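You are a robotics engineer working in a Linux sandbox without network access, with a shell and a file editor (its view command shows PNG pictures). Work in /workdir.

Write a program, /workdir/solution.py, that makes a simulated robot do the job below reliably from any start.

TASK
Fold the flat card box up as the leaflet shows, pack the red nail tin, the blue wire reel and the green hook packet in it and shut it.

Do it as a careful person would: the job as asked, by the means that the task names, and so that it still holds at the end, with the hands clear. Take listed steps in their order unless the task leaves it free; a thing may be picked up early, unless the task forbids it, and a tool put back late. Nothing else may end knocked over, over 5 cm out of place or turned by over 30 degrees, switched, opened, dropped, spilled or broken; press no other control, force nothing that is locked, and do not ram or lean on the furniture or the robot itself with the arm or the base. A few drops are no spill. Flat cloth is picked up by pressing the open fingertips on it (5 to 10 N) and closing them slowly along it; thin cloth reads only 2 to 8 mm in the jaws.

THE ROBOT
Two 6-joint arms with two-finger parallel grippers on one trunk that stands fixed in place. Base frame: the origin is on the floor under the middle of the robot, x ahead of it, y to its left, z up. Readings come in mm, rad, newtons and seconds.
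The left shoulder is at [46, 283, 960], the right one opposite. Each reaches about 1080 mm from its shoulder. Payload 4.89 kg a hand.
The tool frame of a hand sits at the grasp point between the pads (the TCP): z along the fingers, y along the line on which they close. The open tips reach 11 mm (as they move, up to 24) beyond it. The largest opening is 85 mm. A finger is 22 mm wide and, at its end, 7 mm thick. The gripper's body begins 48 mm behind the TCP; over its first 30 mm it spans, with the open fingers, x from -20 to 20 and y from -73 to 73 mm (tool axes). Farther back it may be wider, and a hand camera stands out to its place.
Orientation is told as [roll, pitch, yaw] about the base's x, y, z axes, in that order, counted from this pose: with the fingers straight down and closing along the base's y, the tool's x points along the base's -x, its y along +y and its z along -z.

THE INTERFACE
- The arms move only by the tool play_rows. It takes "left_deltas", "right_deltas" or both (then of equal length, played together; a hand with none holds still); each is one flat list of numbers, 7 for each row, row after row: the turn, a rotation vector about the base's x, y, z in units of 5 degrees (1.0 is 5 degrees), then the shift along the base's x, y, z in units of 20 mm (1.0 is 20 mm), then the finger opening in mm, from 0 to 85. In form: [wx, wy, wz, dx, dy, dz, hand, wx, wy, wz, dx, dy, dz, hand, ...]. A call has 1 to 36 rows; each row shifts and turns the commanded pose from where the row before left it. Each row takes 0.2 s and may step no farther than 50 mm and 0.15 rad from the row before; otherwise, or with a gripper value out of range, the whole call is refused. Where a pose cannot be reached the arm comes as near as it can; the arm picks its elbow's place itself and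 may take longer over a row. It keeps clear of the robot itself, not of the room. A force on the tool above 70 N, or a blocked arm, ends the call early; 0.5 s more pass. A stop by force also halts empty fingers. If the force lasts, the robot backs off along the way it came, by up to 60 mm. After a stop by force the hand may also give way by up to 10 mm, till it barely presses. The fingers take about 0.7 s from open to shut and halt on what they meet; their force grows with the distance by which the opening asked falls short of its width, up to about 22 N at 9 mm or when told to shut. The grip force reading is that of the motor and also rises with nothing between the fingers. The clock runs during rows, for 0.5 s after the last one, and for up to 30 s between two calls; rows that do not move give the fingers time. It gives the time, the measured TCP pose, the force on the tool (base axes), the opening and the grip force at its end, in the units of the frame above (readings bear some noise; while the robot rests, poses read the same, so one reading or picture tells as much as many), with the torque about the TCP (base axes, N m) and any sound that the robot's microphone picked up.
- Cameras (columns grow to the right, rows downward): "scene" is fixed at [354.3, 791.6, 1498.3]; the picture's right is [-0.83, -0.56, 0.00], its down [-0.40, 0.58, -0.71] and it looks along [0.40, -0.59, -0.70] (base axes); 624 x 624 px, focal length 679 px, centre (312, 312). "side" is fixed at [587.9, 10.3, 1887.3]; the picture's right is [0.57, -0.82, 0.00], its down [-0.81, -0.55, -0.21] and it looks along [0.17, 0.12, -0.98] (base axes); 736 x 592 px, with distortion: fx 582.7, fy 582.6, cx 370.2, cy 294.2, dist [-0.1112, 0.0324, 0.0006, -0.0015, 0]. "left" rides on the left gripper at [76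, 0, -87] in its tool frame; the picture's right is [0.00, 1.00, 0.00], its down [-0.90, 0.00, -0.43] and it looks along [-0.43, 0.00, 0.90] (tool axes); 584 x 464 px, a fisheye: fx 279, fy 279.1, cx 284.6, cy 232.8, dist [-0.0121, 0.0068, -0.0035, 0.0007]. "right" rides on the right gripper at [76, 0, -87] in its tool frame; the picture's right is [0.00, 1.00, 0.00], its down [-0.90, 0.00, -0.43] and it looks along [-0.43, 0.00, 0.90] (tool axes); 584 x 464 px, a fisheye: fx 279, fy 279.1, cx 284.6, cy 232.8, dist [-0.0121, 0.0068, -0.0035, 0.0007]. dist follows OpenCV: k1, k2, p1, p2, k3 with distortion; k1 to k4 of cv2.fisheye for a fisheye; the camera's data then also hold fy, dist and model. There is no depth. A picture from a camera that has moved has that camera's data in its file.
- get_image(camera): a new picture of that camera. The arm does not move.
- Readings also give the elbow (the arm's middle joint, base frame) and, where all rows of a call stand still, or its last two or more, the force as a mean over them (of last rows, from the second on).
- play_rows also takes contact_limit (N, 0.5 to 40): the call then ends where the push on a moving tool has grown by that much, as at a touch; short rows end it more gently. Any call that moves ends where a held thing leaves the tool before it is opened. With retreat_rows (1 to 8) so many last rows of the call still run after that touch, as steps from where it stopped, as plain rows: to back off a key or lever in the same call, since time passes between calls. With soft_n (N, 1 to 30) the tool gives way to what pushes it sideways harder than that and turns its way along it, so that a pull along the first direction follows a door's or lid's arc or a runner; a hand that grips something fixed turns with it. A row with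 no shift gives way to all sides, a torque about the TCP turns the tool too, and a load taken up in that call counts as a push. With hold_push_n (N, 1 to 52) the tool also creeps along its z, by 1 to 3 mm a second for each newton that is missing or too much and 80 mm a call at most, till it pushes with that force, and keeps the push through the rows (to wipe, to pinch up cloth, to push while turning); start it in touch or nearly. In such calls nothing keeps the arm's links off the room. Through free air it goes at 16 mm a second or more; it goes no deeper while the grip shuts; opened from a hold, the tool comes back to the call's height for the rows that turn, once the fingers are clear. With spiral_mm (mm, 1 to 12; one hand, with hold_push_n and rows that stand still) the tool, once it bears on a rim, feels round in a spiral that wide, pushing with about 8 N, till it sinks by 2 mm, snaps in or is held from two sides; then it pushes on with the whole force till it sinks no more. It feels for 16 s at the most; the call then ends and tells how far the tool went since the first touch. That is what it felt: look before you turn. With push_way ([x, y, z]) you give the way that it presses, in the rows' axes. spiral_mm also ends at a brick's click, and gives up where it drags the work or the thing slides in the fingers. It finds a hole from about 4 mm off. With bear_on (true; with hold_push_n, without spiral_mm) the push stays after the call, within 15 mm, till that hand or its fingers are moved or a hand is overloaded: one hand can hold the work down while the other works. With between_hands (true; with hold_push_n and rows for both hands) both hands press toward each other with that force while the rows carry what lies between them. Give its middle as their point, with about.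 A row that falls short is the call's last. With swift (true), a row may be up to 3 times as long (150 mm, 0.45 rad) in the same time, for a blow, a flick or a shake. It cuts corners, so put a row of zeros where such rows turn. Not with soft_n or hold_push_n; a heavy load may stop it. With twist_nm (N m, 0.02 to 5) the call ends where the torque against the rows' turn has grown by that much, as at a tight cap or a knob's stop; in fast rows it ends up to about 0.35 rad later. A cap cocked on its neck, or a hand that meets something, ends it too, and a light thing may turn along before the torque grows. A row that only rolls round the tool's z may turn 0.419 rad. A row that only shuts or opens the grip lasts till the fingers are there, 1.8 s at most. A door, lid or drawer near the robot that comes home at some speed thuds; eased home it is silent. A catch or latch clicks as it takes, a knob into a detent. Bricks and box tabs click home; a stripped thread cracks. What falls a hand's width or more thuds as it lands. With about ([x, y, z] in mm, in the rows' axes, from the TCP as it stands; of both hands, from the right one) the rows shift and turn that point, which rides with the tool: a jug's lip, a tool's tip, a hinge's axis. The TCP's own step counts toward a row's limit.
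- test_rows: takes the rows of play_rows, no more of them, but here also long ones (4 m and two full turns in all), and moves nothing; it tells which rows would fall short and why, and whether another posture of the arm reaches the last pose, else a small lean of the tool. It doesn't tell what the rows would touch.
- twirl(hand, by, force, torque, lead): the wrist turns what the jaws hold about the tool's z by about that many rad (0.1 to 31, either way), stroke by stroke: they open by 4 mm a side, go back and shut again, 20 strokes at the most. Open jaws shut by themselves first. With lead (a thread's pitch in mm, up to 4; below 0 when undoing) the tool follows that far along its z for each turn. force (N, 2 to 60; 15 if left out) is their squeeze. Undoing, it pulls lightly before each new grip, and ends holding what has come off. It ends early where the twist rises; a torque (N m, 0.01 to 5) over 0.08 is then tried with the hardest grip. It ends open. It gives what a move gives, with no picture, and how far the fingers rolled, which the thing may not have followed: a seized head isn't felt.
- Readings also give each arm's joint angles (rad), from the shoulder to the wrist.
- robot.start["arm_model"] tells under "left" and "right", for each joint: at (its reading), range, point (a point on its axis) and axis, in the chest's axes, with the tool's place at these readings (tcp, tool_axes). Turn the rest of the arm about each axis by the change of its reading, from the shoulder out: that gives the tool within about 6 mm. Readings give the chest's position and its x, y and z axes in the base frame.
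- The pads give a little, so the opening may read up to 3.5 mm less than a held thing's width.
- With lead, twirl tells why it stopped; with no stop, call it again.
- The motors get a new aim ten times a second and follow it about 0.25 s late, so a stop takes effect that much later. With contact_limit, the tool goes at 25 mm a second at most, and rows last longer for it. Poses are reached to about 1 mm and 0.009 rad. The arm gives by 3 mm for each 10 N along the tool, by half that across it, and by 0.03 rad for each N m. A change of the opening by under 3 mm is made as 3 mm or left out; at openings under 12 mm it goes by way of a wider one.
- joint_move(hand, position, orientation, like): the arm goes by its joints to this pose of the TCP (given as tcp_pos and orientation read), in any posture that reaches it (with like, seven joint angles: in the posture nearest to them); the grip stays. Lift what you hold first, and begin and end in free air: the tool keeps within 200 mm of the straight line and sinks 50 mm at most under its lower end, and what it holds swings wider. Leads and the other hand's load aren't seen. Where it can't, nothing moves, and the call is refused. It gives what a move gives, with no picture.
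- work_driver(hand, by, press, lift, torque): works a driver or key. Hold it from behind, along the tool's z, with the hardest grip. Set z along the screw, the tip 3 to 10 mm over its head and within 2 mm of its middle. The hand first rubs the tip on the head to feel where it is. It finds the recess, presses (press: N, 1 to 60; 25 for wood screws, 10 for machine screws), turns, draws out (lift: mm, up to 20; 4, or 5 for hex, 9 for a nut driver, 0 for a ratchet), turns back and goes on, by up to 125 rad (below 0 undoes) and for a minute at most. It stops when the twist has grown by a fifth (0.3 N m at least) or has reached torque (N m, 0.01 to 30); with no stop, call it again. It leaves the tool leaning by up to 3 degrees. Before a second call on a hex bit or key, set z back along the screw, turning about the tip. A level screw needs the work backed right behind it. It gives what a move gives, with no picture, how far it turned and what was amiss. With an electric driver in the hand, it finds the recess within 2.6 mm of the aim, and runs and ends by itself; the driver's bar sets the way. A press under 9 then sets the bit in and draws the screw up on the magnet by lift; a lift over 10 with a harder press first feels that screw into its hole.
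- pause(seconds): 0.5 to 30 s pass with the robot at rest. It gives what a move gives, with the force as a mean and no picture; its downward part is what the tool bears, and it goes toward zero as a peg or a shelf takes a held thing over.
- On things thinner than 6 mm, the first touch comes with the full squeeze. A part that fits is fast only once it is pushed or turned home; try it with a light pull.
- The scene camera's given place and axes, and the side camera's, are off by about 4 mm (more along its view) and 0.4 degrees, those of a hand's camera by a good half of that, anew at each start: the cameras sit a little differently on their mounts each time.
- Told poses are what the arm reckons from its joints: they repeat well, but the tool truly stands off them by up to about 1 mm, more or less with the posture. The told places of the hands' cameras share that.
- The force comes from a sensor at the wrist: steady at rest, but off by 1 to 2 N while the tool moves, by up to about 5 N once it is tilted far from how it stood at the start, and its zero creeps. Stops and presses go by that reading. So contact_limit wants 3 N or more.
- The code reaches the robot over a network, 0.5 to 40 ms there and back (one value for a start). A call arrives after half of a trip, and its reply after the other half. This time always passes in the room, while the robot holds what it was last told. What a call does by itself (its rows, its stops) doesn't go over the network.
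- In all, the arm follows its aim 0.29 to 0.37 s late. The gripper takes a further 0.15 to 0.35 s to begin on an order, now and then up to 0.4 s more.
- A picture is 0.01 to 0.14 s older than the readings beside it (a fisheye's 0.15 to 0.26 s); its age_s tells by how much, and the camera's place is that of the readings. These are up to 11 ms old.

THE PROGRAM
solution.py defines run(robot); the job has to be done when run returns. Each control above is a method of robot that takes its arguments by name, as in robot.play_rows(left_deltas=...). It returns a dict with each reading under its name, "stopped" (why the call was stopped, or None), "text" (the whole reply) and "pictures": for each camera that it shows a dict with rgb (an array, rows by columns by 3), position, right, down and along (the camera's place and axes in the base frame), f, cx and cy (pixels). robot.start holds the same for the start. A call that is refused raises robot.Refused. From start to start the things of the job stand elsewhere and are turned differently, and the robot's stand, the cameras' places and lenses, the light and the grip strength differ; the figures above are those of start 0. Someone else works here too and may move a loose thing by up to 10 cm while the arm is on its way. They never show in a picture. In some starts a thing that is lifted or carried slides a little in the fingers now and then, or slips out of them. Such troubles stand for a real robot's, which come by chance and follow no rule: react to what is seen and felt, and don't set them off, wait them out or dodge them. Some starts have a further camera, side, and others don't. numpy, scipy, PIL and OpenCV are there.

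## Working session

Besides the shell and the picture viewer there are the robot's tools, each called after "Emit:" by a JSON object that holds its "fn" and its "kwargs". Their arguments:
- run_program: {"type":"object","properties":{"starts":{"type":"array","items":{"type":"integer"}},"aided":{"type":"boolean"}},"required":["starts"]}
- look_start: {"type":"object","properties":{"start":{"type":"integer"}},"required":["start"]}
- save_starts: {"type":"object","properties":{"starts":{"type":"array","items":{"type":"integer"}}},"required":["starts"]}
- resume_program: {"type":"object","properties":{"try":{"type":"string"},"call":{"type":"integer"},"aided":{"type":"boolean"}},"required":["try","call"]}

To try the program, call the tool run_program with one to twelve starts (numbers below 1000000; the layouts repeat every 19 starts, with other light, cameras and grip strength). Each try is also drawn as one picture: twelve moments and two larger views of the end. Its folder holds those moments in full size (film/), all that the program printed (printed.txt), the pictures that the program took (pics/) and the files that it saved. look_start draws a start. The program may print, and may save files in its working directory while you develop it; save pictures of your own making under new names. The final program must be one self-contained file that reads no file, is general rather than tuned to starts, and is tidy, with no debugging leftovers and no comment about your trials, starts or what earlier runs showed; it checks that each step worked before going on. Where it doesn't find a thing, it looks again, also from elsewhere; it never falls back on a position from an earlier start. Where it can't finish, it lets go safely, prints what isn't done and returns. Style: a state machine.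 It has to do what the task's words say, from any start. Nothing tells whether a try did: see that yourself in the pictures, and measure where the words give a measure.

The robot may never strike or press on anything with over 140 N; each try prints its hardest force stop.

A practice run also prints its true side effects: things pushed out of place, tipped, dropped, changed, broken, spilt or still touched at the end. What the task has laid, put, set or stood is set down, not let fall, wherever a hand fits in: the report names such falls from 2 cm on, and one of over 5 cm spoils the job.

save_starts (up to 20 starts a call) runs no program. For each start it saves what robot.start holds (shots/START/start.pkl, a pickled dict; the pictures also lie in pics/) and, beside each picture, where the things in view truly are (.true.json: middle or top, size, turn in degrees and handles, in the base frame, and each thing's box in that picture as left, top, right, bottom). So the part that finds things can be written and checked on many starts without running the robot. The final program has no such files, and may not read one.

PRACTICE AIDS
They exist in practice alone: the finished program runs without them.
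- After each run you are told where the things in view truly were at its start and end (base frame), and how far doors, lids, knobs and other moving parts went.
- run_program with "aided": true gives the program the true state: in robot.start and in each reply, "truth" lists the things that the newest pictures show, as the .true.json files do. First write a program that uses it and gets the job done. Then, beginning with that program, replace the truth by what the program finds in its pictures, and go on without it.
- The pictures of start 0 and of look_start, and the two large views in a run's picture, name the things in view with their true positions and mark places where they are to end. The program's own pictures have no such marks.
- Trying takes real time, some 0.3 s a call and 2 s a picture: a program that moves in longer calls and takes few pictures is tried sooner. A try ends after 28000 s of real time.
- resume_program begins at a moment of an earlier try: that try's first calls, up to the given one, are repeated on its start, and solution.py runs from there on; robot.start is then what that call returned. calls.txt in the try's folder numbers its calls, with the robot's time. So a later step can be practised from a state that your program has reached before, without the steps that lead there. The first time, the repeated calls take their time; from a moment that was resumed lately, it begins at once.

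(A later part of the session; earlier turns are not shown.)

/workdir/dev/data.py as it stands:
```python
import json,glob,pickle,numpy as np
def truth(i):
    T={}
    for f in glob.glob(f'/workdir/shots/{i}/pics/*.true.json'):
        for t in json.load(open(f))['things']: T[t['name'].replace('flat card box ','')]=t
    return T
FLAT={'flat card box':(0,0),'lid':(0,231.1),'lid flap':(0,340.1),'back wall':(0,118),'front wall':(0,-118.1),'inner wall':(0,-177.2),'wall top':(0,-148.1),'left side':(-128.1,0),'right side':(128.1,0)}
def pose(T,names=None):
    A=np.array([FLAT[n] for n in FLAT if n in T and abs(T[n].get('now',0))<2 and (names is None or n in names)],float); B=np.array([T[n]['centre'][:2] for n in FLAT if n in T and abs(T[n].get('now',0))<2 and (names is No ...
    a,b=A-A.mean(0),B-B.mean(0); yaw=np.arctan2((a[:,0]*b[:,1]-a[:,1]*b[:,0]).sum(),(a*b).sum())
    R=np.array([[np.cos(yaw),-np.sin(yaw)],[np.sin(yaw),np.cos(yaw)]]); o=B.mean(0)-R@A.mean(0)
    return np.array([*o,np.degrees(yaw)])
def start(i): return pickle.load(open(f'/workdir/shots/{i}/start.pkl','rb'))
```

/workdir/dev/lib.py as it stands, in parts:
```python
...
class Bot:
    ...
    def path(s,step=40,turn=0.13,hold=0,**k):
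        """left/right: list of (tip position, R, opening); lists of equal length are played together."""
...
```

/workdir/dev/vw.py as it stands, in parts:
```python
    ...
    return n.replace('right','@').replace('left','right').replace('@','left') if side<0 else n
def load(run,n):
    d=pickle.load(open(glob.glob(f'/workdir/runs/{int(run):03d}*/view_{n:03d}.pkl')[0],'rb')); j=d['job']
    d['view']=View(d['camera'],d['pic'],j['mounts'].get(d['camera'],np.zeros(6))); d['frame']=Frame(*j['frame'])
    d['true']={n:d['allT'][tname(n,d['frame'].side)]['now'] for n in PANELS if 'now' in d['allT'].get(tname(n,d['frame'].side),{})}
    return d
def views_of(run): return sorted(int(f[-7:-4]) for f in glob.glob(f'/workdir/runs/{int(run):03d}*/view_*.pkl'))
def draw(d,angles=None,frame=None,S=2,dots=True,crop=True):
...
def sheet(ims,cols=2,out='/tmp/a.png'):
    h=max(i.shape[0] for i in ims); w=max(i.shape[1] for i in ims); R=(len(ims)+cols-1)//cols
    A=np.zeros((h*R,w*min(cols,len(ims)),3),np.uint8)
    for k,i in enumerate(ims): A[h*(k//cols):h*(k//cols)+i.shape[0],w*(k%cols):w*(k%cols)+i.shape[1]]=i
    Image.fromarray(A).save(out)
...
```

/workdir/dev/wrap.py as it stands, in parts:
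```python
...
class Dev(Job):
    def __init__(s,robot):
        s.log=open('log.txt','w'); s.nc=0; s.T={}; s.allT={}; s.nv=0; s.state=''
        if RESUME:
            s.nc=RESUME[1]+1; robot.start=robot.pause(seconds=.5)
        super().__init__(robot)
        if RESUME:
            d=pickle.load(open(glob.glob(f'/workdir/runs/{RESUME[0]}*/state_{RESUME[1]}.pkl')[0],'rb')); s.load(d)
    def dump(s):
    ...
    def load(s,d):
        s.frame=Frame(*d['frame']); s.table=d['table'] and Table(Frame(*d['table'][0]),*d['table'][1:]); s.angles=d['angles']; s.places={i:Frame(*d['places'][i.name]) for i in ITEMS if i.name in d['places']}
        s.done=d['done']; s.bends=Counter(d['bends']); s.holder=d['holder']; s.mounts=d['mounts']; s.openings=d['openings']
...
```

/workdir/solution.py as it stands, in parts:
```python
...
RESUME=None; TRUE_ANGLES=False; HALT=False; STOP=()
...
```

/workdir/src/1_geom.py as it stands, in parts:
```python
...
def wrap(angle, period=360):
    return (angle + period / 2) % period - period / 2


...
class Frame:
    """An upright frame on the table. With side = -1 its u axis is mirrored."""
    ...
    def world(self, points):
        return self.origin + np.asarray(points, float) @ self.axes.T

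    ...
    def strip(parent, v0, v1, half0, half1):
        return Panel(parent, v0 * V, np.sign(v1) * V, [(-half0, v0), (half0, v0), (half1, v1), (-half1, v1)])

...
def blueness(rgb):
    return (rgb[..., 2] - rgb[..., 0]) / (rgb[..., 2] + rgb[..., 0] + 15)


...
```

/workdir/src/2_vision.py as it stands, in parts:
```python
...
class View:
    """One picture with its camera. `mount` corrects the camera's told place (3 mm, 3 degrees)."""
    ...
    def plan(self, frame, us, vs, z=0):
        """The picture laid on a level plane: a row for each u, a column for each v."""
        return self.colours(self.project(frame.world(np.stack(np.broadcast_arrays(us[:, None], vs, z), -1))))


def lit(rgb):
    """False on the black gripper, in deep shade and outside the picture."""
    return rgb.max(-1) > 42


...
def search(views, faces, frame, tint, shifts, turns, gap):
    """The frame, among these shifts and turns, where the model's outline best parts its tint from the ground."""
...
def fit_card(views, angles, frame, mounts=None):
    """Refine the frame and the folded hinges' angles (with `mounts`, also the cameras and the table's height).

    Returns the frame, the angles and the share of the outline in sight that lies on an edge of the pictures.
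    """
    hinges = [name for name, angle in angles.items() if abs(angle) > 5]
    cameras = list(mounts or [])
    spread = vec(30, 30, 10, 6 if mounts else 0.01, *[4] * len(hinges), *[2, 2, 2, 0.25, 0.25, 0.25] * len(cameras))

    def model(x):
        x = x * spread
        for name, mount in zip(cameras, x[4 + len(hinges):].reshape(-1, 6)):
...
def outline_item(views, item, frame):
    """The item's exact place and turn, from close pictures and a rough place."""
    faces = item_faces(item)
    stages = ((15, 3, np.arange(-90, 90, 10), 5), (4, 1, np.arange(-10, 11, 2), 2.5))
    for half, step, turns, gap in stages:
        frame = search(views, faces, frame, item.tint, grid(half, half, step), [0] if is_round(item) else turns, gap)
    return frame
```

```bash
cd /workdir; sed -i 's/stages = ((15, 3, np/stages = ((21, 3, np/' src/2_vision.py; cat > S <<'EOF'
#!/usr/bin/env python3
# S n : compact summary of the last n runs (or of the runs named)
import sys,glob,re,os
R=sorted(glob.glob('/workdir/runs/*')); a=sys.argv[1:]
R=R[-int(a[0]):] if len(a[0])<3 else [r for r in R if os.path.basename(r)[:3] in a]
for r in R:
    if not os.path.exists(r+'/log.txt'): continue
    out=[]; E=[]; Q=[]
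    for l in open(r+'/log.txt'):
        l=l.rstrip(); n=l.split(']')[0][1:]; b=l.split(']',1)[-1].strip()
        if b.startswith('track'):
            q=float(re.search(r'q (\S+)',b).group(1)); m=re.search(r'err (\S+) (\S+) (\S+)',b); e=[float(x) for x in m.groups()] if m else [0,0,0]
            Q.append(q); E.append(max(abs(e[0]),abs(e[1])))
            if E[-1]>2.5 or q<0.65 or abs(e[2])>.8: out.append(f'<{n} q{q} e{e}>')
        elif b.startswith('STATE'): out.append(f'|{n} {b.split()[1]}')
        elif b.startswith('measure'):
            m=re.match(r'measure (.*): (\S+) score (\S+) true (\S+)',b); out.append(f'{"".join(w[0] for w in m.group(1).split()) if " " in m.group(1) else m.group(1)} {float(m.group(2)):.0f}/{m.group(4)}')
        elif b.startswith('item'): out.append(b.split()[1]+' '+re.sub(r'array|np.float64|[()\'\[\]]| {2,}','',b.split("'err',")[-1]).strip(' ,'))
        elif 'held thing' in b: out.append(f'({n} left)')
        elif b.startswith('survey'): out.append(re.sub(r'array|np.float64| {2,}','',b[7:]))
        else: out.append(f'{n}:'+b[:150])
    print('==',os.path.basename(r),' '.join(out),f'track max {max(E+[0])} qmin {min(Q+[1])}')
EOF
chmod +x S; ./S 031; ./D "HALT=True; TRUE_ANGLES=True"
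```

```text
== 031_start5 |39 survey [722.6 -29.5 738.9] -0.1 None table [656.10.738.9] 0.0 ((-612.0), (579.0)) [] |39 sides fs 100/92.0 ffe -29/-30.9 fbe -31/-30.9 |59 sides ns 94/86.7 nfe -7/-11.8 nbe -12/-11.8 |75 ears ffe 88/90.1 |93 ears nfe 87/91.1 |104 ears fbe 90/90.9 |122 ears nbe 89/91.3 |133 front_wall (146 left) 154:! heard: click, click |158 flaps flap 68/68.6 |181 flaps fw 101/99.0 |195 align |199 flaps nw 96/95.9 |214 pack red -1.2, -0.5 red -1.3, -1.3 |230 pack blue -1. , -0.6 blue 0.3, -2.1 |249 pack green -0.4,0.7, -1.0 green -6.9, -6.5, 53.0 |264 shut (289 left) lid 88/92.8 |297 stow 305:END t 726.8 track max 2.2 qmin 0.73
```

Emit:
{"fn": "run_program", "kwargs": {"starts": [0,1,16,13], "aided": true}}

```text
start 0: the program ran to its end; ended at 404 s after 162 calls; force stops 0; side effects: kit box is still touched; picture: runs/032_start0/film.png
truly, at the start (base frame, mm): flat card box middle [811.0, 52.0, 741.0], turned -5.0 degrees; red nail tin middle [706.0, -254.0, 751.0], turned 38.0 degrees; flat card box inside top [811.0, 54.0, 743.0], turned -5.0 degrees; blue wire reel middle [879.0, -369.0, 751.0], turned 43.0 degrees; green hook packet middle [712.0, 582.0, 751.0], turned -136.0 degrees; flat card box left back ear middle [693.0, 180.0, 741.0], turned to 0.0 degrees (shut 90.0, open 0.0); flat card box left lid wing middle [713.0, 296.0, 741.0], turned to 0.0 degrees (shut 90.0, open 0.0); flat card box left front ear middle [674.0, -55.0, 741.0], turned to -0.0 degrees (shut 90.0, open 0.0); flat card box left side middle [683.0, 62.0, 741.0], turned to 0.0 degrees (shut 90.0, open 0.0); flat card box back wall middle [821.0, 170.0, 741.0], turned to -0.0 degrees (shut 90.0, open 0.0); flat card box lid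 middle [830.0, 283.0, 741.0], turned to 0.0 degrees (shut 90.0, open 0.0); flat card box inner wall middle [797.0, -125.0, 741.0], turned to -0.0 degrees (shut 90.0, open 0.0); flat card box wall top middle [799.0, -96.0, 741.0], turned to -0.0 degrees (shut 90.0, open 0.0); flat card box front wall middle [802.0, -66.0, 741.0], turned to -0.0 degrees (shut 90.0, open 0.0); flat card box lid flap middle [838.0, 391.0, 741.0], turned to 0.0 degrees (shut 90.0, open 0.0)
truly, at the end (base frame, mm): flat card box middle [727.0, 5.0, 741.0], turned -1.0 degrees; red nail tin middle [727.0, -268.0, 751.0], turned 38.0 degrees; flat card box inside top [727.0, 7.0, 743.0], turned -1.0 degrees; blue wire reel middle [879.0, -369.0, 751.0], turned 43.0 degrees; green hook packet middle [712.0, 582.0, 751.0], turned -136.0 degrees; flat card box wall top middle [726.0, -84.0, 796.0], turned to 70.8 degrees (shut 90.0, open 0.0); flat card box back wall middle [728.0, 123.0, 742.0], turned to 0.3 degrees (shut 90.0, open 0.0); flat card box inner wall middle [726.0, -78.0, 771.0], turned to 103.5 degrees (shut 90.0, open 0.0); flat card box front wall middle [726.0, -87.0, 768.0], turned to 89.4 degrees (shut 90.0, open 0.0); flat card box right back ear middle [800.0, 92.0, 768.0], turned to 90.8 degrees (shut 90.0, open 0.0); flat card box left back ear middle [656.0, 94.0, 768.0], turned to 90.6 degrees (shut 90.0, open 0.0); flat card box left front ear middle [654.0, -82.0, 768.0], turned to 89.6 degrees (shut 90.0, open 0.0); flat card box right front ear middle [798.0, -84.0, 768.0], turned to 89.6 degrees (shut 90.0, open 0.0); flat card box right side middle [829.0, 4.0, 768.0], turned to 90.0 degrees (shut 90.0, open 0.0); flat card box left side middle [626.0,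 6.0, 768.0], turned to 90.1 degrees (shut 90.0, open 0.0); flat card box lid middle [730.0, 236.0, 742.0], turned to -0.3 degrees (shut 90.0, open 0.0)
truly, parts that move: flat card box left back ear turns from 90 (shut) to 0 (open) degrees: 0 at the start, -44.6 to 154.9 on the way, 90.6 at the end; flat card box left lid wing turns from 90 (shut) to 0 (open) degrees: 0 at the start, 0 to 0.2 on the way, 0.1 at the end; flat card box left front ear turns from 90 (shut) to 0 (open) degrees: -0 at the start, -44.7 to 155.1 on the way, 89.6 at the end; flat card box left side turns from 90 (shut) to 0 (open) degrees: 0 at the start, 0 to 150.8 on the way, 90.1 at the end; flat card box back wall turns from 90 (shut) to 0 (open) degrees: -0 at the start, -0 to 0.3 on the way, 0.3 at the end; flat card box lid turns from 90 (shut) to 0 (open) degrees: 0 at the start, -0.3 to 0 on the way, -0.3 at the end; flat card box inner wall turns from 90 (shut) to 0 (open) degrees: -0 at the start, -0 to 104.2 on the way, 103.5 at the end; flat card box wall top turns from 90 (shut) to 0 (open) degrees: -0 at the start, -0 to 97.9 on the way, 70.8 at the end

start 1: the program ran to its end; ended at 722 s after 292 calls; force stops 0; side effects: none; picture: runs/032_start1/film.png
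truly, at the start (base frame, mm): flat card box middle [802.0, 123.0, 741.0], turned -172.0 degrees; red nail tin middle [663.0, -144.0, 751.0], turned 55.0 degrees; flat card box inside top [802.0, 122.0, 743.0], turned -172.0 degrees; blue wire reel middle [710.0, -435.0, 751.0], turned -73.0 degrees; green hook packet middle [733.0, 505.0, 751.0], turned 165.0 degrees; flat card box right front ear middle [659.0, 223.0, 741.0], turned to -0.0 degrees (shut 90.0, open 0.0); flat card box right side middle [675.0, 106.0, 741.0], turned to 0.0 degrees (shut 90.0, open 0.0); flat card box wall top middle [782.0, 270.0, 741.0], turned to -0.0 degrees (shut 90.0, open 0.0); flat card box front wall middle [786.0, 241.0, 741.0], turned to -0.0 degrees (shut 90.0, open 0.0); flat card box inner wall middle [778.0, 299.0, 741.0], turned to -0.0 degrees (shut 90.0, open 0.0); flat card box lid flap middle [847.0, -213.0, 741.0], turned to 0.0 degrees (shut 90.0, open 0.0); flat card box right lid wing middle [716.0, -125.0, 741.0], turned to 0.0 degrees (shut 90.0, open 0.0); flat card box right back ear middle [690.0, -10.0, 741.0], turned to 0.0 degrees (shut 90.0, open 0.0); flat card box lid middle [832.0, -106.0, 741.0], turned to 0.0 degrees (shut 90.0, open 0.0); flat card box left front ear middle [913.0, 257.0, 741.0], turned to -0.0 degrees (shut 90.0, open 0.0)
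truly, at the end (base frame, mm): flat card box middle [733.0, 27.0, 741.0], turned -179.0 degrees; red nail tin middle [681.0, 39.0, 754.0], turned 54.0 degrees; flat card box inside top [733.0, 26.0, 743.0], turned -179.0 degrees; blue wire reel middle [787.0, 38.0, 754.0], turned -77.0 degrees; green hook packet middle [733.0, -18.0, 754.0], turned -179.0 degrees; flat card box wall top middle [733.0, 116.0, 795.0], turned to 86.6 degrees (shut 90.0, open 0.0); flat card box front wall middle [733.0, 119.0, 768.0], turned to 89.5 degrees (shut 90.0, open 0.0); flat card box inner wall middle [733.0, 112.0, 769.0], turned to 92.6 degrees (shut 90.0, open 0.0); flat card box lid flap middle [733.0, 108.0, 772.0], turned to 87.2 degrees (shut 90.0, open 0.0); flat card box right front ear middle [660.0, 115.0, 768.0], turned to 89.6 degrees (shut 90.0, open 0.0); flat card box left front ear middle [805.0, 117.0, 768.0], turned to 89.6 degrees (shut 90.0, open 0.0); flat card box back wall middle [734.0, -65.0, 768.0], turned to 87.7 degrees (shut 90.0, open 0.0); flat card box right back ear middle [662.0, -62.0, 768.0], turned to 89.5 degrees (shut 90.0, open 0.0); flat card box left back ear middle [807.0, -60.0, 768.0], turned to 89.5 degrees (shut 90.0, open 0.0); flat card box lid middle [734.0, 20.0, 794.0], turned to 92.6 degrees (shut 90.0, open 0.0); flat card box right lid wing middle [639.0, 23.0, 773.0], turned to 95.6 degrees (shut 90.0, open 0.0)
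truly, parts that move: flat card box right front ear turns from 90 (shut) to 0 (open) degrees: -0 at the start, -36.2 to 155 on the way, 89.6 at the end; flat card box right side turns from 90 (shut) to 0 (open) degrees: 0 at the start, 0 to 148.7 on the way, 89.7 at the end; flat card box wall top turns from 90 (shut) to 0 (open) degrees: -0 at the start, -0 to 97.9 on the way, 86.6 at the end; flat card box front wall turns from 90 (shut) to 0 (open) degrees: -0 at the start, -0 to 90.5 on the way, 89.5 at the end; flat card box inner wall turns from 90 (shut) to 0 (open) degrees: -0 at the start, -0 to 109 on the way, 92.6 at the end; flat card box lid flap turns from 90 (shut) to 0 (open) degrees: 0 at the start, 0 to 122.2 on the way, 87.2 at the end; flat card box right lid wing turns from 90 (shut) to 0 (open) degrees: 0 at the start, 0 to 160.5 on the way, 95.6 at the end; flat card box right back ear turns from 90 (shut) to 0 (open) degrees: 0 at the start, -36.1 to 155.3 on the way, 89.5 at the end
The box is folded, packed and shut.

start 16: the program ran to its end; ended at 173 s after 113 calls; force stops 0; side effects: none; picture: runs/032_start16/film.png
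truly, at the start (base frame, mm): flat card box middle [781.0, 172.0, 741.0], turned 168.0 degrees; red nail tin middle [657.0, -259.0, 751.0], turned -141.0 degrees; flat card box inside top [780.0, 171.0, 743.0], turned 168.0 degrees; blue wire reel middle [754.0, -274.0, 751.0], turned 160.0 degrees; green hook packet middle [774.0, 571.0, 751.0], turned 90.0 degrees; flat card box lid flap middle [708.0, -159.0, 741.0], turned to 0.0 degrees (shut 90.0, open 0.0); flat card box lid middle [731.0, -53.0, 741.0], turned to 0.0 degrees (shut 90.0, open 0.0); flat card box right lid wing middle [615.0, -31.0, 741.0], turned to 0.0 degrees (shut 90.0, open 0.0); flat card box left lid wing middle [845.0, -82.0, 741.0], turned to 0.0 degrees (shut 90.0, open 0.0); flat card box right front ear middle [681.0, 315.0, 741.0], turned to -0.0 degrees (shut 90.0, open 0.0); flat card box right side middle [656.0, 200.0, 741.0], turned to 0.0 degrees (shut 90.0, open 0.0); flat card box back wall middle [755.0, 57.0, 741.0], turned to -0.0 degrees (shut 90.0, open 0.0); flat card box right back ear middle [630.0, 85.0, 741.0], turned to 0.0 degrees (shut 90.0, open 0.0); flat card box wall top middle [813.0, 317.0, 741.0], turned to -0.0 degrees (shut 90.0, open 0.0); flat card box front wall middle [806.0, 288.0, 741.0], turned to -0.0 degrees (shut 90.0, open 0.0); flat card box inner wall middle [819.0, 346.0, 741.0], turned to -0.0 degrees (shut 90.0, open 0.0)
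truly, at the end (base frame, mm): flat card box middle [679.0, 262.0, 741.0], turned 178.0 degrees; red nail tin middle [657.0, -259.0, 751.0], turned -141.0 degrees; flat card box inside top [679.0, 260.0, 743.0], turned 178.0 degrees; blue wire reel middle [754.0, -274.0, 751.0], turned 160.0 degrees; green hook packet middle [774.0, 571.0, 751.0], turned 90.0 degrees; flat card box wall top middle [686.0, 410.0, 742.0], turned to 0.0 degrees (shut 90.0, open 0.0); flat card box front wall middle [685.0, 380.0, 742.0], turned to 0.0 degrees (shut 90.0, open 0.0); flat card box inner wall middle [687.0, 439.0, 742.0], turned to 0.0 degrees (shut 90.0, open 0.0); flat card box left front ear middle [812.0, 374.0, 742.0], turned to 0.1 degrees (shut 90.0, open 0.0); flat card box lid flap middle [665.0, -77.0, 742.0], turned to 0.3 degrees (shut 90.0, open 0.0); flat card box right front ear middle [557.0, 385.0, 742.0], turned to 0.1 degrees (shut 90.0, open 0.0); flat card box left side middle [807.0, 256.0, 742.0], turned to 0.1 degrees (shut 90.0, open 0.0); flat card box right side middle [551.0, 267.0, 742.0], turned to 0.2 degrees (shut 90.0, open 0.0); flat card box left lid wing middle [787.0, 22.0, 742.0], turned to 0.2 degrees (shut 90.0, open 0.0); flat card box back wall middle [674.0, 144.0, 741.0], turned to -0.0 degrees (shut 90.0, open 0.0); flat card box lid middle [669.0, 31.0, 741.0], turned to 0.0 degrees (shut 90.0, open 0.0)
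truly, parts that move: flat card box lid flap turns from 90 (shut) to 0 (open) degrees: 0 at the start, 0 to 0.3 on the way, 0.3 at the end; flat card box lid turns from 90 (shut) to 0 (open) degrees: 0 at the start, 0 to 0 on the way, 0 at the end; flat card box right lid wing turns from 90 (shut) to 0 (open) degrees: 0 at the start, 0 to 0.3 on the way, 0.3 at the end; flat card box left lid wing turns from 90 (shut) to 0 (open) degrees: 0 at the start, 0 to 0.2 on the way, 0.2 at the end; flat card box right front ear turns from 90 (shut) to 0 (open) degrees: -0 at the start, -0 to 0.1 on the way, 0.1 at the end; flat card box right side turns from 90 (shut) to 0 (open) degrees: 0 at the start, 0 to 0.2 on the way, 0.2 at the end; flat card box back wall turns from 90 (shut) to 0 (open) degrees: -0 at the start, -0 to -0 on the way, -0 at the end; flat card box right back ear turns from 90 (shut) to 0 (open) degrees: 0 at the start, 0 to 0.1 on the way, 0.1 at the end
Giving up at: align.
Not done: fold the far side, fold the near side, fold the far front ear, fold the far back ear, fold the near front ear, fold the near back ear, fold the front wall, fold the flap, fold the far wing, fold the near wing, pack the red nail tin, pack the blue wire reel, pack the green hook packet, shut the lid.

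start 13: the program ran to its end; ended at 191 s after 125 calls; force stops 0; side effects: none; picture: runs/032_start13/film.png
truly, at the start (base frame, mm): flat card box middle [793.0, 47.0, 741.0], turned 11.0 degrees; red nail tin middle [684.0, -283.0, 751.0], turned -90.0 degrees; flat card box inside top [793.0, 48.0, 743.0], turned 11.0 degrees; blue wire reel middle [968.0, -238.0, 751.0], turned 157.0 degrees; green hook packet middle [698.0, 498.0, 751.0], turned -120.0 degrees; flat card box left lid wing middle [632.0, 254.0, 741.0], turned to 0.0 degrees (shut 90.0, open 0.0); flat card box left front ear middle [690.0, -93.0, 741.0], turned to -0.0 degrees (shut 90.0, open 0.0); flat card box lid flap middle [728.0, 380.0, 741.0], turned to 0.0 degrees (shut 90.0, open 0.0); flat card box lid middle [749.0, 274.0, 741.0], turned to 0.0 degrees (shut 90.0, open 0.0); flat card box left back ear middle [645.0, 137.0, 741.0], turned to 0.0 degrees (shut 90.0, open 0.0); flat card box inner wall middle [827.0, -127.0, 741.0], turned to -0.0 degrees (shut 90.0, open 0.0); flat card box wall top middle [822.0, -99.0, 741.0], turned to -0.0 degrees (shut 90.0, open 0.0); flat card box back wall middle [770.0, 163.0, 741.0], turned to -0.0 degrees (shut 90.0, open 0.0); flat card box front wall middle [816.0, -69.0, 741.0], turned to -0.0 degrees (shut 90.0, open 0.0); flat card box left side middle [667.0, 22.0, 741.0], turned to 0.0 degrees (shut 90.0, open 0.0); flat card box right lid wing middle [864.0, 300.0, 741.0], turned to 0.0 degrees (shut 90.0, open 0.0)
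truly, at the end (base frame, mm): flat card box middle [677.0, -30.0, 741.0], turned 2.0 degrees; red nail tin middle [686.0, -307.0, 751.0], turned -90.0 degrees; flat card box inside top [677.0, -29.0, 743.0], turned 2.0 degrees; blue wire reel middle [968.0, -238.0, 751.0], turned 157.0 degrees; green hook packet middle [698.0, 498.0, 751.0], turned -120.0 degrees; flat card box lid flap middle [665.0, 309.0, 742.0], turned to 0.2 degrees (shut 90.0, open 0.0); flat card box inner wall middle [683.0, -208.0, 742.0], turned to 0.0 degrees (shut 90.0, open 0.0); flat card box right lid wing middle [787.0, 208.0, 742.0], turned to 0.2 degrees (shut 90.0, open 0.0); flat card box lid middle [669.0, 201.0, 741.0], turned to -0.0 degrees (shut 90.0, open 0.0); flat card box wall top middle [682.0, -179.0, 742.0], turned to 0.0 degrees (shut 90.0, open 0.0); flat card box front wall middle [681.0, -149.0, 742.0], turned to 0.0 degrees (shut 90.0, open 0.0); flat card box left lid wing middle [551.0, 200.0, 742.0], turned to 0.3 degrees (shut 90.0, open 0.0); flat card box right front ear middle [809.0, -144.0, 742.0], turned to 0.0 degrees (shut 90.0, open 0.0); flat card box left front ear middle [553.0, -152.0, 742.0], turned to 0.1 degrees (shut 90.0, open 0.0); flat card box back wall middle [673.0, 88.0, 741.0], turned to -0.0 degrees (shut 90.0, open 0.0); flat card box right back ear middle [801.0, 91.0, 742.0], turned to 0.2 degrees (shut 90.0, open 0.0)
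truly, parts that move: flat card box left lid wing turns from 90 (shut) to 0 (open) degrees: 0 at the start, 0 to 0.3 on the way, 0.3 at the end; flat card box left front ear turns from 90 (shut) to 0 (open) degrees: -0 at the start, -0 to 0.1 on the way, 0.1 at the end; flat card box lid flap turns from 90 (shut) to 0 (open) degrees: 0 at the start, 0 to 0.3 on the way, 0.2 at the end; flat card box lid turns from 90 (shut) to 0 (open) degrees: 0 at the start, 0 to 0 on the way, -0 at the end; flat card box left back ear turns from 90 (shut) to 0 (open) degrees: 0 at the start, 0 to 0 on the way, 0 at the end; flat card box inner wall turns from 90 (shut) to 0 (open) degrees: -0 at the start, -0 to -0 on the way, 0 at the end; flat card box wall top turns from 90 (shut) to 0 (open) degrees: -0 at the start, -0 to -0 on the way, 0 at the end; flat card box back wall turns from 90 (shut) to 0 (open) degrees: -0 at the start, -0 to -0 on the way, -0 at the end
Giving up at: align.
Not done: fold the far side, fold the near side, fold the far front ear, fold the far back ear, fold the near front ear, fold the near back ear, fold the front wall, fold the flap, fold the far wing, fold the near wing, pack the red nail tin, pack the blue wire reel, pack the green hook packet, shut the lid.
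```

```bash
cd /workdir; ./S 032; grep -v "STATE" runs/032_start16/log.txt | head -30; grep align runs/032_start16/moves.txt | cut -c1-200 | head -32
```

```text
== 032_start0 |0 survey [812.152.2 739.3] -4.6 err 0.8 0.1 -0.01 table [658.10.739.3] 0.0 ((-465.0), (660.0)) [([11.2,0.1]), ([ 2.6, -0.7]), ([ -9.6, -22.7])] |14 clear red 1.3, 0. red 1.9, 0.2 |26 align |38 align |50 sides fs 91/88.6 ffe -16/-17.8 fbe -17/-17.7 |69 sides ns 90/89.9 nfe -25/-0.0 nbe -24/-23.3 |84 ears ffe 88/90.6 |101 ears nfe 87/91.0 |111 ears fbe 89/90.8 |128 ears nbe 87/90.7 |138 front_wall 160:SETBACK the front wall's tabs have not gone home 162:{'flat card box': None, 'red nail tin': None, 'inside': None, 'blue wire reel': None, 'green hook packet': None, 'lid flap': 0.1, 'lid': -0.3, 'left l 162:END t 404.4 track max 1.8 qmin 0.76
== 032_start1 |0 survey [802.4 123.4 740. ] 187.5 err 0.7 0.2 -0.03 table [607.40.740. ] 0.0 ((-561.0), (627.0)) [([2.8, 0. ]), ([-1.3,3.2]), ([11.6, -1.4])] |14 clear red 0.2, -0. red -0.4, -0.3 |26 align |38 align |50 sides fs 93/89.8 ffe -20/-22.7 fbe -23/-22.6 |69 sides ns 93/88.7 nfe -16/-18.3 nbe -21/-18.2 |84 ears ffe 88/89.9 |101 ears nfe 89/91.0 |111 ears fbe 87/90.2 |128 ears nbe 87/90.0 |138 front_wall (152 left) 159:! heard: click, click |163 flaps flap 71/66.2 |183 flaps fw 100/97.9 |196 flaps nw 98/96.0 |204 pack red -0.3,0.7 red 0.3, 1. |220 pack blue -0. ,0.8 blue 0.1, 0.9 |235 pack green 1. , 0.6, -1.0 green 2.1, 0.4, 0.0 |250 shut (275 left) lid 89/92.6 |284 stow 292:END t 721.8 track max 1.6 qmin 0.73
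== 032_start13 |0 survey [792.547.8 741.9] 11.1 err -0.5 0.8 0.01 table [606.50.741.9] 0.0 ((-513.0), (681.0)) [([-2.2,0.1]), ([-0.,0.]), ([7.6, 9.6])] |14 clear red -0.3,1.2 red -0.8,1.1 |26 align |38 align |50 align |62 align |74 align |86 align |98 align |110 align 125:END t 190.7 track max 1.5 qmin 0.94
== 032_start16 |0 survey [780.3 172.4 740.7] 167.6 err -0.4 -0.1 -0.05 table [606.30.740.7] 0.0 ((-288.0), (720.0)) [([10.6, -0.4]), ([3.4, 1.8]), ([3.3, -12.8])] |14 align |26 align |38 align |50 align |62 align |74 align |86 align |98 align 113:END t 172.8 track max 0.8 qmin 0.94
[14]    survey [780.3 172.4 740.7] 167.6 err -0.4 -0.1 -0.05 table [606.3   0.  740.7] 0.0 (np.float64(-288.0), np.float64(720.0)) [array([10.6, -0.4]), array([3.4, 1.8]), array([  3.3, -12.8])]
[17]    track [780.3 172.  740.7] 167.5 q 0.97 err -0.5 -0.7 -0.06
[26]    track [703.7 250.4 740.7] 174.2 q 0.96 err -0.4 -0.7 -0.01
[29]    track [703.8 250.4 740.7] 174.2 q 0.95 err -0.3 -0.8 -0.05
[38]    track [680.7 261.  740.7] 177.1 q 0.96 err -0.3 -0.7 0.00
[41]    track [680.5 260.9 740.7] 177.1 q 0.96 err -0.5 -0.8 -0.02
[50]    track [680.3 261.1 740.7] 177.2 q 0.96 err -0.7 -0.8 0.06
[53]    track [680.4 261.1 740.7] 177.1 q 0.96 err -0.6 -0.8 0.03
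[62]    track [680.3 260.9 740.7] 177.2 q 0.94 err -0.2 -0.8 -0.04
[65]    track [680.2 261.1 740.7] 177.2 q 0.94 err -0.3 -0.6 -0.01
[74]    track [680.1 261.1 740.7] 177.2 q 0.96 err -0.3 -0.7 -0.02
[77]    track [680.  261.  740.7] 177.2 q 0.96 err -0.3 -0.7 0.00
[86]    track [679.6 261.2 740.7] 177.4 q 0.96 err -0.4 -0.7 -0.11
[89]    track [679.5 261.2 740.7] 177.4 q 0.97 err -0.5 -0.7 -0.11
[98]    track [679.1 261.2 740.7] 177.5 q 0.96 err -0.4 -0.7 -0.03
[101]    track [679.2 261.2 740.7] 177.4 q 0.95 err -0.3 -0.7 -0.06
[110]    track [679.  261.3 740.7] 177.5 q 0.96 err -0.3 -0.8 -0.02
[113] END t 172.8
[15] t=33.6 align left tip [  34.2 -215.2  175.4] F [ 0.2 -0.4 -0.5] w 0.0 right tip [ 34.2 264.6 174. ] F [ 0.3 -0.9 -0.7] w 0.0 
[18] t=36.6 align left tip [ -0.8 -24.6  21.1] F [ 0.5 -0.   0.1] w 0.0 right tip [ -0.9 245.3  18.9] F [ 0.  -0.9  1.1] w 0.0 
[19] t=38.9 align left tip [ -0.6 -25.    4.3] F [ 0.6 -0.2  1.4] w 0.0 the force on the tool changed by as much
[20] t=41.0 align right tip [ -0.8 245.2   4.2] F [ 0.6 -1.6  2.5] w 0.0  the force on the tool changed by as muc
[21] t=42.1 align left tip [ -0.6 -25.    3.8] F [-3.3 -1.6  9. ] w 0.0 right tip [ -0.5 245.1   3.7] F [-2.3  2.1 11.3] w 0.0 
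[22] t=47.4 align left tip [  2.4 -23.3   3.7] F [3.3 3.2 9.5] w 0.0 right tip [  1.5 246.3   3.8] F [2.8 2.4 9.7] w 0.0 
[23] t=48.7 align left tip [  0.6 -24.7  29.1] F [-0.1 -0.  -0.4] w 0.0 right tip [ -0.2 244.4  29.2] F [ 0.5 -0.8 -0.2] w 0.0 
[24] t=51.8 align left tip [  35.6 -214.5  175.2] F [ 0.1 -0.8 -0.3] w 0.0 right tip [ 35.  264.4 174.7] F [-0.3 -0.9 -0.7] w 0.0 
[27] t=54.4 align left tip [  35.8 -213.8  174.7] F [ 0.4 -0.4 -0.3] w 0.0 right tip [ 35.2 264.5 175.1] F [ 0.2 -1.  -0.5] w 0.0 
[30] t=57.4 align left tip [  1.4 -24.4  20.2] F [ 0.2 -0.  -0.3] w 0.0 right tip [ -0.2 244.   20.4] F [ 0.7 -1.   1.5] w 0.0 
[31] t=59.6 align left tip [  1.8 -24.3   4.5] F [0.2 0.4 1.1] w 0.0 the force on the tool changed by as much
[32] t=61.8 align right tip [ -0.3 244.3   4.3] F [ 0.5 -1.4  2. ] w 0.0  the force on the tool changed by as muc
[33] t=62.9 align left tip [  1.6 -24.4   4. ] F [1.2 2.1 9. ] w 0.0 right tip [ -0.3 244.3   3.7] F [-2.8 -1.4  9.7] w 0.0 
[34] t=65.2 align left tip [  1.1 -24.8   3.9] F [4.6 0.6 8.7] w 0.0 right tip [  1.7 246.2   3.8] F [ 3.4  3.6 10.1] w 0.0 
[35] t=66.5 align left tip [ -1.  -24.8  29.3] F [ 0.6 -0.2 -0.3] w 0.0 right tip [ -0.2 244.7  29.1] F [ 0.4 -1.5  0.1] w 0.0 
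[36] t=69.6 align left tip [  34.4 -214.9  174.8] F [-0.  -0.4 -0.6] w 0.0 right tip [ 34.9 265.1 175.1] F [-0.5 -0.9 -0.6] w 0.0 
[39] t=71.7 align left tip [  34.9 -214.3  174.6] F [ 0.6 -0.7 -0.7] w 0.0 right tip [ 35.  265.1 174.6] F [ 0.2 -1.1 -0.3] w 0.0 
[42] t=74.6 align left tip [ -0.2 -25.   19.9] F [ 0.7  0.2 -0.4] w 0.0 right tip [ -0.2 244.6  19.9] F [ 0.1 -1.1  1.1] w 0.0 
[43] t=76.9 align left tip [ -0.  -25.2   4.4] F [0.8 0.1 0.7] w 0.0 the force on the tool changed by as much
[44] t=79.1 align right tip [ -0.1 244.7   4.3] F [ 0.7 -1.7  2.4] w 0.0  the force on the tool changed by as muc
[45] t=80.2 align left tip [  0.  -25.2   3.5] F [-1.4  0.4 10. ] w 0.0 right tip [ -0.2 244.5   3.6] F [-0.5 -0.7 10. ] w 0.0 
[46] t=81.7 align left tip [  1.9 -25.1   3.8] F [5.1 0.2 8.3] w 0.0 right tip [ -0.2 244.9   3.7] F [-2.6  1.5 11.7] w 0.0 
[47] t=82.9 align left tip [  0.  -25.1  29.4] F [ 0.4 -0.1 -0.7] w 0.0 right tip [ -0.7 245.   28.7] F [-0.3 -1.4  0.1] w 0.0 
[48] t=86.0 align left tip [  34.9 -215.   174.8] F [ 0.  -0.6 -0.7] w 0.0 right tip [ 35.  264.5 174.4] F [-0.5 -0.6 -0.5] w 0.0 
[51] t=88.1 align left tip [  35.1 -215.1  174.9] F [ 0.4 -0.4 -0.4] w 0.0 right tip [ 34.9 264.6 175. ] F [ 0.1 -0.6 -0.3] w 0.0 
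[54] t=91.1 align left tip [  0.1 -24.5  20.3] F [ 0.4 -0.2  0.1] w 0.0 right tip [ -0.5 244.3  19.5] F [ 0.  -1.3  0.7] w 0.0 
[55] t=93.3 align left tip [  0.2 -24.4   4.4] F [0.6 0.4 1.3] w 0.0 the force on the tool changed by as much
[56] t=95.5 align right tip [ -0.2 244.2   4. ] F [ 0.6 -1.1  2.9] w 0.0  the force on the tool changed by as muc
[57] t=96.6 align left tip [  0.3 -24.6   3.7] F [-1.4  0.8 10. ] w 0.0 right tip [ -0.3 244.3   3.7] F [ 0.2 -4.2 10.4] w 0.0 
[58] t=98.1 align left tip [  2.7 -25.3   3.6] F [ 4.9 -0.4  8.6] w 0.0 right tip [ -0.6 244.5   3.6] F [-2.7 -1.9 10.7] w 0.0 
[59] t=99.4 align left tip [ -0.2 -25.3  29.2] F [ 0.2 -0.3 -0.8] w 0.0 right tip [ -0.3 245.5  28.9] F [ 0.3 -1.1  0.3] w 0.0 
[60] t=102.5 align left tip [  35.4 -215.3  175.1] F [ 0.1 -0.5 -0.5] w 0.0 right tip [ 34.4 264.7 174.8] F [-0.2 -0.8 -0.4] w 0.0 
```

```bash
cd /workdir/dev; python3 - <<'EOF'
from vw import *
from data import truth,start,pose as tpose
ims=[]
for i in range(19):
    d=start(i); p=tpose(truth(i)); fr=Frame((0,0,740))
    us,vs=np.arange(1200,540,-3.),np.arange(620,-660,-3.)
    best=None
    for c in ('scene','side'):
        if c in d['pictures']: best=View(c,d['pictures'][c])
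    im=best.plan(fr,us,vs); im=np.clip(im*150/np.percentile(im,90),0,255).astype(np.uint8).copy()
    for x in(1000,): cv2.line(im,(0,int((1200-x)/3)),(len(vs),int((1200-x)/3)),(255,255,0),1)
    F=Frame((*p[:2],740),p[2]); s=1 if abs(p[2])<90 else -1
    for q in((s*182,-40,0),(s*170,250,0)):
        w=F.world(q); cv2.circle(im,(int((620-w[1])/3),int((1200-w[0])/3)),3,(255,0,0),-1)
    cv2.putText(im,str(i),(5,20),0,.7,(0,255,0),2); ims.append(im)
sheet(ims,4)
EOF
```

```text
(no output)
```

View /tmp/a.png

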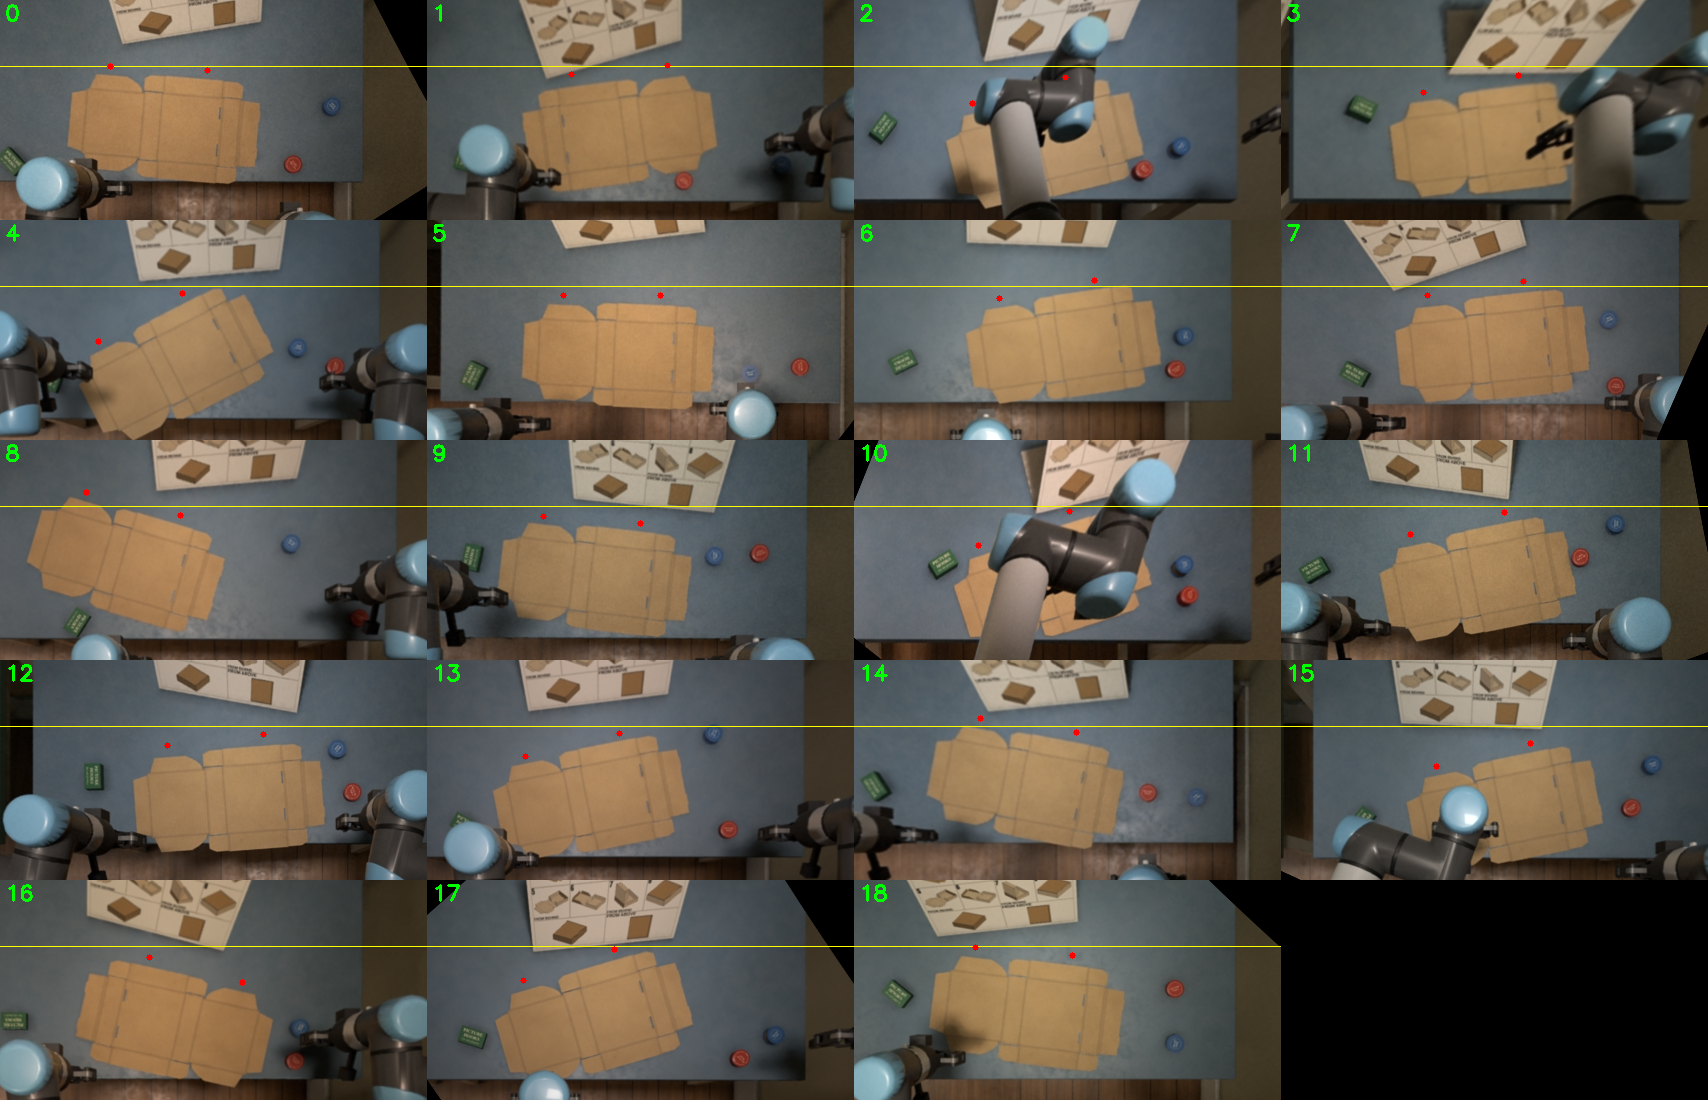

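```bash
cd /workdir; for r in 032_start0 032_start1 031_start5; do echo $r; grep -B1 -A3 "STATE front_wall" runs/$r/log.txt | grep track | tail -2; grep front_wall runs/$r/moves.txt | cut -c1-150 | sed -n '7,30p' | sed 's/front_wall//'; done; python3 dev/vw.py 32 140 2>&1 | tail -1; ls runs/032_start0/film runs/032_start0/pics | tail -8
```

```text
032_start0
[138]    track [726.    5.  739.3] -0.4 q 0.91 err 0.9 -0.2 0.03
[145]    track [726.5   5.9 739.3] -0.6 q 0.82 err 0.6 0.9 -0.03
[146] t=365.1  right tip [ -90.2 -244.5   15.1] F [-0.7  0.4  0.6] w 0.0 
[147] t=367.6  right tip [ -89.4 -244.5  -29.5] F [-0.5  0.6  0.4] w 0.0 
[148] t=375.5  right tip [ -27.3 -127.4   89.3] F [-1.2 -1.1  0.4] w 0.0 
[149] t=377.4  right tip [ -0.3 -97.7  94.8] F [-0.5 -1.3  0.8] w 0.0 
[150] t=383.4  right tip [ -0.7 -69.9  39.2] F [ 0.1 -2.   3.7] w 51.7 
[151] t=386.7  right tip [ -0.  -74.9  10.8] F [ 0.7 -1.9  7. ] w 38.0 
[152] t=388.6  right tip [ -0.3 -79.9   7.6] F [ 1.1 -0.6  4.8] w 28.3 
[153] t=390.5  right tip [ -0.2 -81.1   7.6] F [3.1 5.6 1.4] w 25.6 
[154] t=392.4  right tip [ -0.2 -84.6   8.2] F [2.9 7.9 0.5] w 19.1 
[155] t=394.5  right tip [  0.  -87.1   8.1] F [2.  3.3 1.1] w 14.5 
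[156] t=396.4  right tip [ -1.  -87.6   7.7] F [0.3 0.1 0.3] w 30.4 
[157] t=398.1  right tip [ -0.1 -87.5  72.4] F [-0.1 -0.1  1. ] w 0.0 
[158] t=400.6  right tip [ -0.1 -87.4  57.9] F [ 0.  -1.4  2. ] w 0.0 : the force on the tool changed by as mu
[159] t=403.1  right tip [  0.  -87.1  57.4] F [-1.6 -1.9 17.1] w 0.0 
[160] t=404.4  right tip [ -0.6 -87.6  77.2] F [ 0.3 -0.1 -0.3] w 0.0 
032_start1
[138]    track [676.4  29.5 740. ] 180.9 q 0.92 err 0.4 -0.1 -0.08
[145]    track [676.6  29.3 740. ] 181.2 q 0.80 err 0.2 -0.7 0.00
[146] t=364.3  left tip [ -89.8 -244.1   14. ] F [ 0.7  1.9 -0.4] w 0.0 
[147] t=366.7  left tip [ -89.2 -244.7  -29.8] F [0.9 2.1 0.3] w 0.0 
[148] t=374.6  left tip [ -26.4 -127.9   88.8] F [ 0.8  0.8 -0.3] w 0.0 
[149] t=376.4  left tip [  0.6 -98.   93.7] F [1.8 0.9 0.2] w 0.0 
[150] t=382.2  left tip [  0.9 -69.7  39.3] F [ 0.9 -0.3  2.4] w 51.6 
[151] t=385.4  left tip [  1.  -74.9  10.1] F [ 0.9 -2.7  6. ] w 37.6 
[152] t=386.8  left tip [  0.8 -79.8   6.7] F [0.6 2.  1.3] w 28.0 the held thing left the tool; the comman
[153] t=388.4  left tip [  0.8 -80.2   6.7] F [2.9 0.4 0.6] w 27.6 
[154] t=390.2  left tip [  0.9 -82.9   7.2] F [2.8 3.3 0.1] w 22.0 
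[155] t=392.6  left tip [  0.7 -87.    7.9] F [ 3.4  5.1 -0.5] w 14.0 
[156] t=395.0  left tip [  0.9 -89.4   7.8] F [ 2.7 -2.7  1.1] w 9.2 
[157] t=397.0  left tip [ -0.1 -88.6   8. ] F [ 0.3 -0.3 -0.4] w 30.0 
[158] t=399.2  left tip [  0.1 -88.2  71.6] F [ 0.7 -0.5  0.2] w 0.0 
[159] t=401.8  left tip [  0.5 -88.2  57.1] F [0.3 0.3 1.1] w 0.0  the force on the tool changed by as muc
[160] t=404.2  left tip [  0.6 -87.5  56.1] F [-2.1 -0.6 17.1] w 0.0 
[161] t=405.4  left tip [  0.4 -88.1  76.2] F [ 0.  -0.1 -0.6] w 0.0 
[162] t=407.9  left tip [  33.9 -215.7  164.7] F [ 0.6  0.3 -0.4] w 0.0 
031_start5
[133]    track [726.1 -31.3 738.9] -1.0 q 0.89 err -0.5 -0.3 0.11
[140]    track [726.6 -31.4 738.9] -1.1 q 0.80 err -0.4 -0.4 0.08
[141] t=344.9  right tip [ -90.7 -245.7   14.6] F [-0.9 -2.1  2.4] w 0.0 
[142] t=347.3  right tip [ -90.6 -245.2  -29.4] F [-0.7 -2.1  2.4] w 0.0 
[143] t=355.2  right tip [ -27.9 -127.8   89.4] F [-1.5 -3.7  2.4] w 0.0 
[144] t=357.1  right tip [  0.1 -98.7  94.9] F [-0.6 -3.8  2. ] w 0.0 
[145] t=363.0  right tip [ -0.3 -71.   40.2] F [-0.  -3.1  4.7] w 51.7 
[146] t=366.0  right tip [ -0.2 -74.3   9. ] F [-0.5 -3.6  5. ] w 37.2 : the held thing left the tool; the comm
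[147] t=367.5  right tip [  0.  -74.7   8.3] F [-0.8  2.   0.7] w 37.2 
[148] t=369.4  right tip [  0.2 -79.6   6.2] F [1.3 3.  0.2] w 27.2 
[149] t=371.3  right tip [ -0.1 -82.8   6.7] F [-0.8  5.  -0.7] w 20.7 
[150] t=373.1  right tip [  0.  -87.5   7.1] F [ 0.9  6.2 -2. ] w 11.2 
[151] t=375.8  right tip [  0.2 -88.5   6.9] F [-2.3  0.7 -2.5] w 9.1 
[152] t=377.9  right tip [ -0.  -88.2   7.9] F [-0.3 -0.3 -0.4] w 30.0 
[153] t=380.2  right tip [  0.1 -88.9  72.2] F [ 0.  -0.3 -0.6] w 0.0 
[154] t=382.7  right tip [ -0.3 -88.3  57.5] F [-0.8 -1.2  2.2] w 0.0 : the force on the tool changed by as mu
[155] t=385.2  right tip [ -0.1 -87.1  56.8] F [-5.7 -1.  17.2] w 0.0 
[156] t=386.5  right tip [ -0.5 -88.4  77. ] F [ 0.3  0.1 -1.2] w 0.0 
[157] t=388.9  right tip [  34.6 -216.3  165.5] F [-0.7 -0.6  0.8] w 0.0 
IndexError: list index out of range
172_left.json
172_left.png
180_right.json
180_right.png
198_scene.json
198_scene.png
199_side.json
199_side.png
```

```bash
cd /workdir; sed -i "s|pickle.load(open(glob.glob(f'/workdir/runs/{int(run):03d}\*/view_{n:03d}.pkl')\[0\],'rb'))|pickle.load(open(rundir(run)+f'/view_{n:03d}.pkl','rb'))|; s|glob.glob(f'/workdir/runs/{int(run):03d}\*/view_\*.pkl')|glob.glob(rundir(run)+'/view_*.pkl')|" dev/vw.py
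python3 - <<'EOF'
p='/workdir/dev/vw.py'; s=open(p).read()
s=s.replace("def load(run,n):","def rundir(run):\n    a=str(run).split('_'); return glob.glob(f'/workdir/runs/{int(a[0]):03d}_start'+(a[1] if len(a)>1 else '*'))[0]\ndef load(run,n):")
open(p,'w').write(s)
p='/workdir/dev/wrap.py'; s=open(p).read()
s=s.replace("glob.glob(f'/workdir/runs/{RESUME[0]}*/state_{RESUME[1]}.pkl')[0]","f'/workdir/runs/{RESUME[0]}/state_{RESUME[1]}.pkl'")
open(p,'w').write(s)
EOF
cd dev; python3 - <<'EOF'
from vw import *
import matplotlib; matplotlib.use('Agg')
EOF
python3 - <<'EOF'
from vw import *
ims=[]
for run in('32_16','32_0'):
    V4=[load(run,n) for n in views_of(run)[:4]]; d=load(run,views_of(run)[9]); tb=Frame(*d['job']['table'][0])
    us,vs=np.arange(450.,-20,-5),np.arange(900.,-900,-3)
    for v in V4:
        p=v['view'].plan(tb,us,vs); b=np.clip(128+blueness(p)*600,0,255)*lit(p)
        ims+=[p.astype(np.uint8),np.dstack([b]*3).astype(np.uint8)]
sheet(ims,2)
EOF
```

```text
Traceback (most recent call last):
  File "<stdin>", line 2, in <module>
ModuleNotFoundError: No module named 'matplotlib'
```

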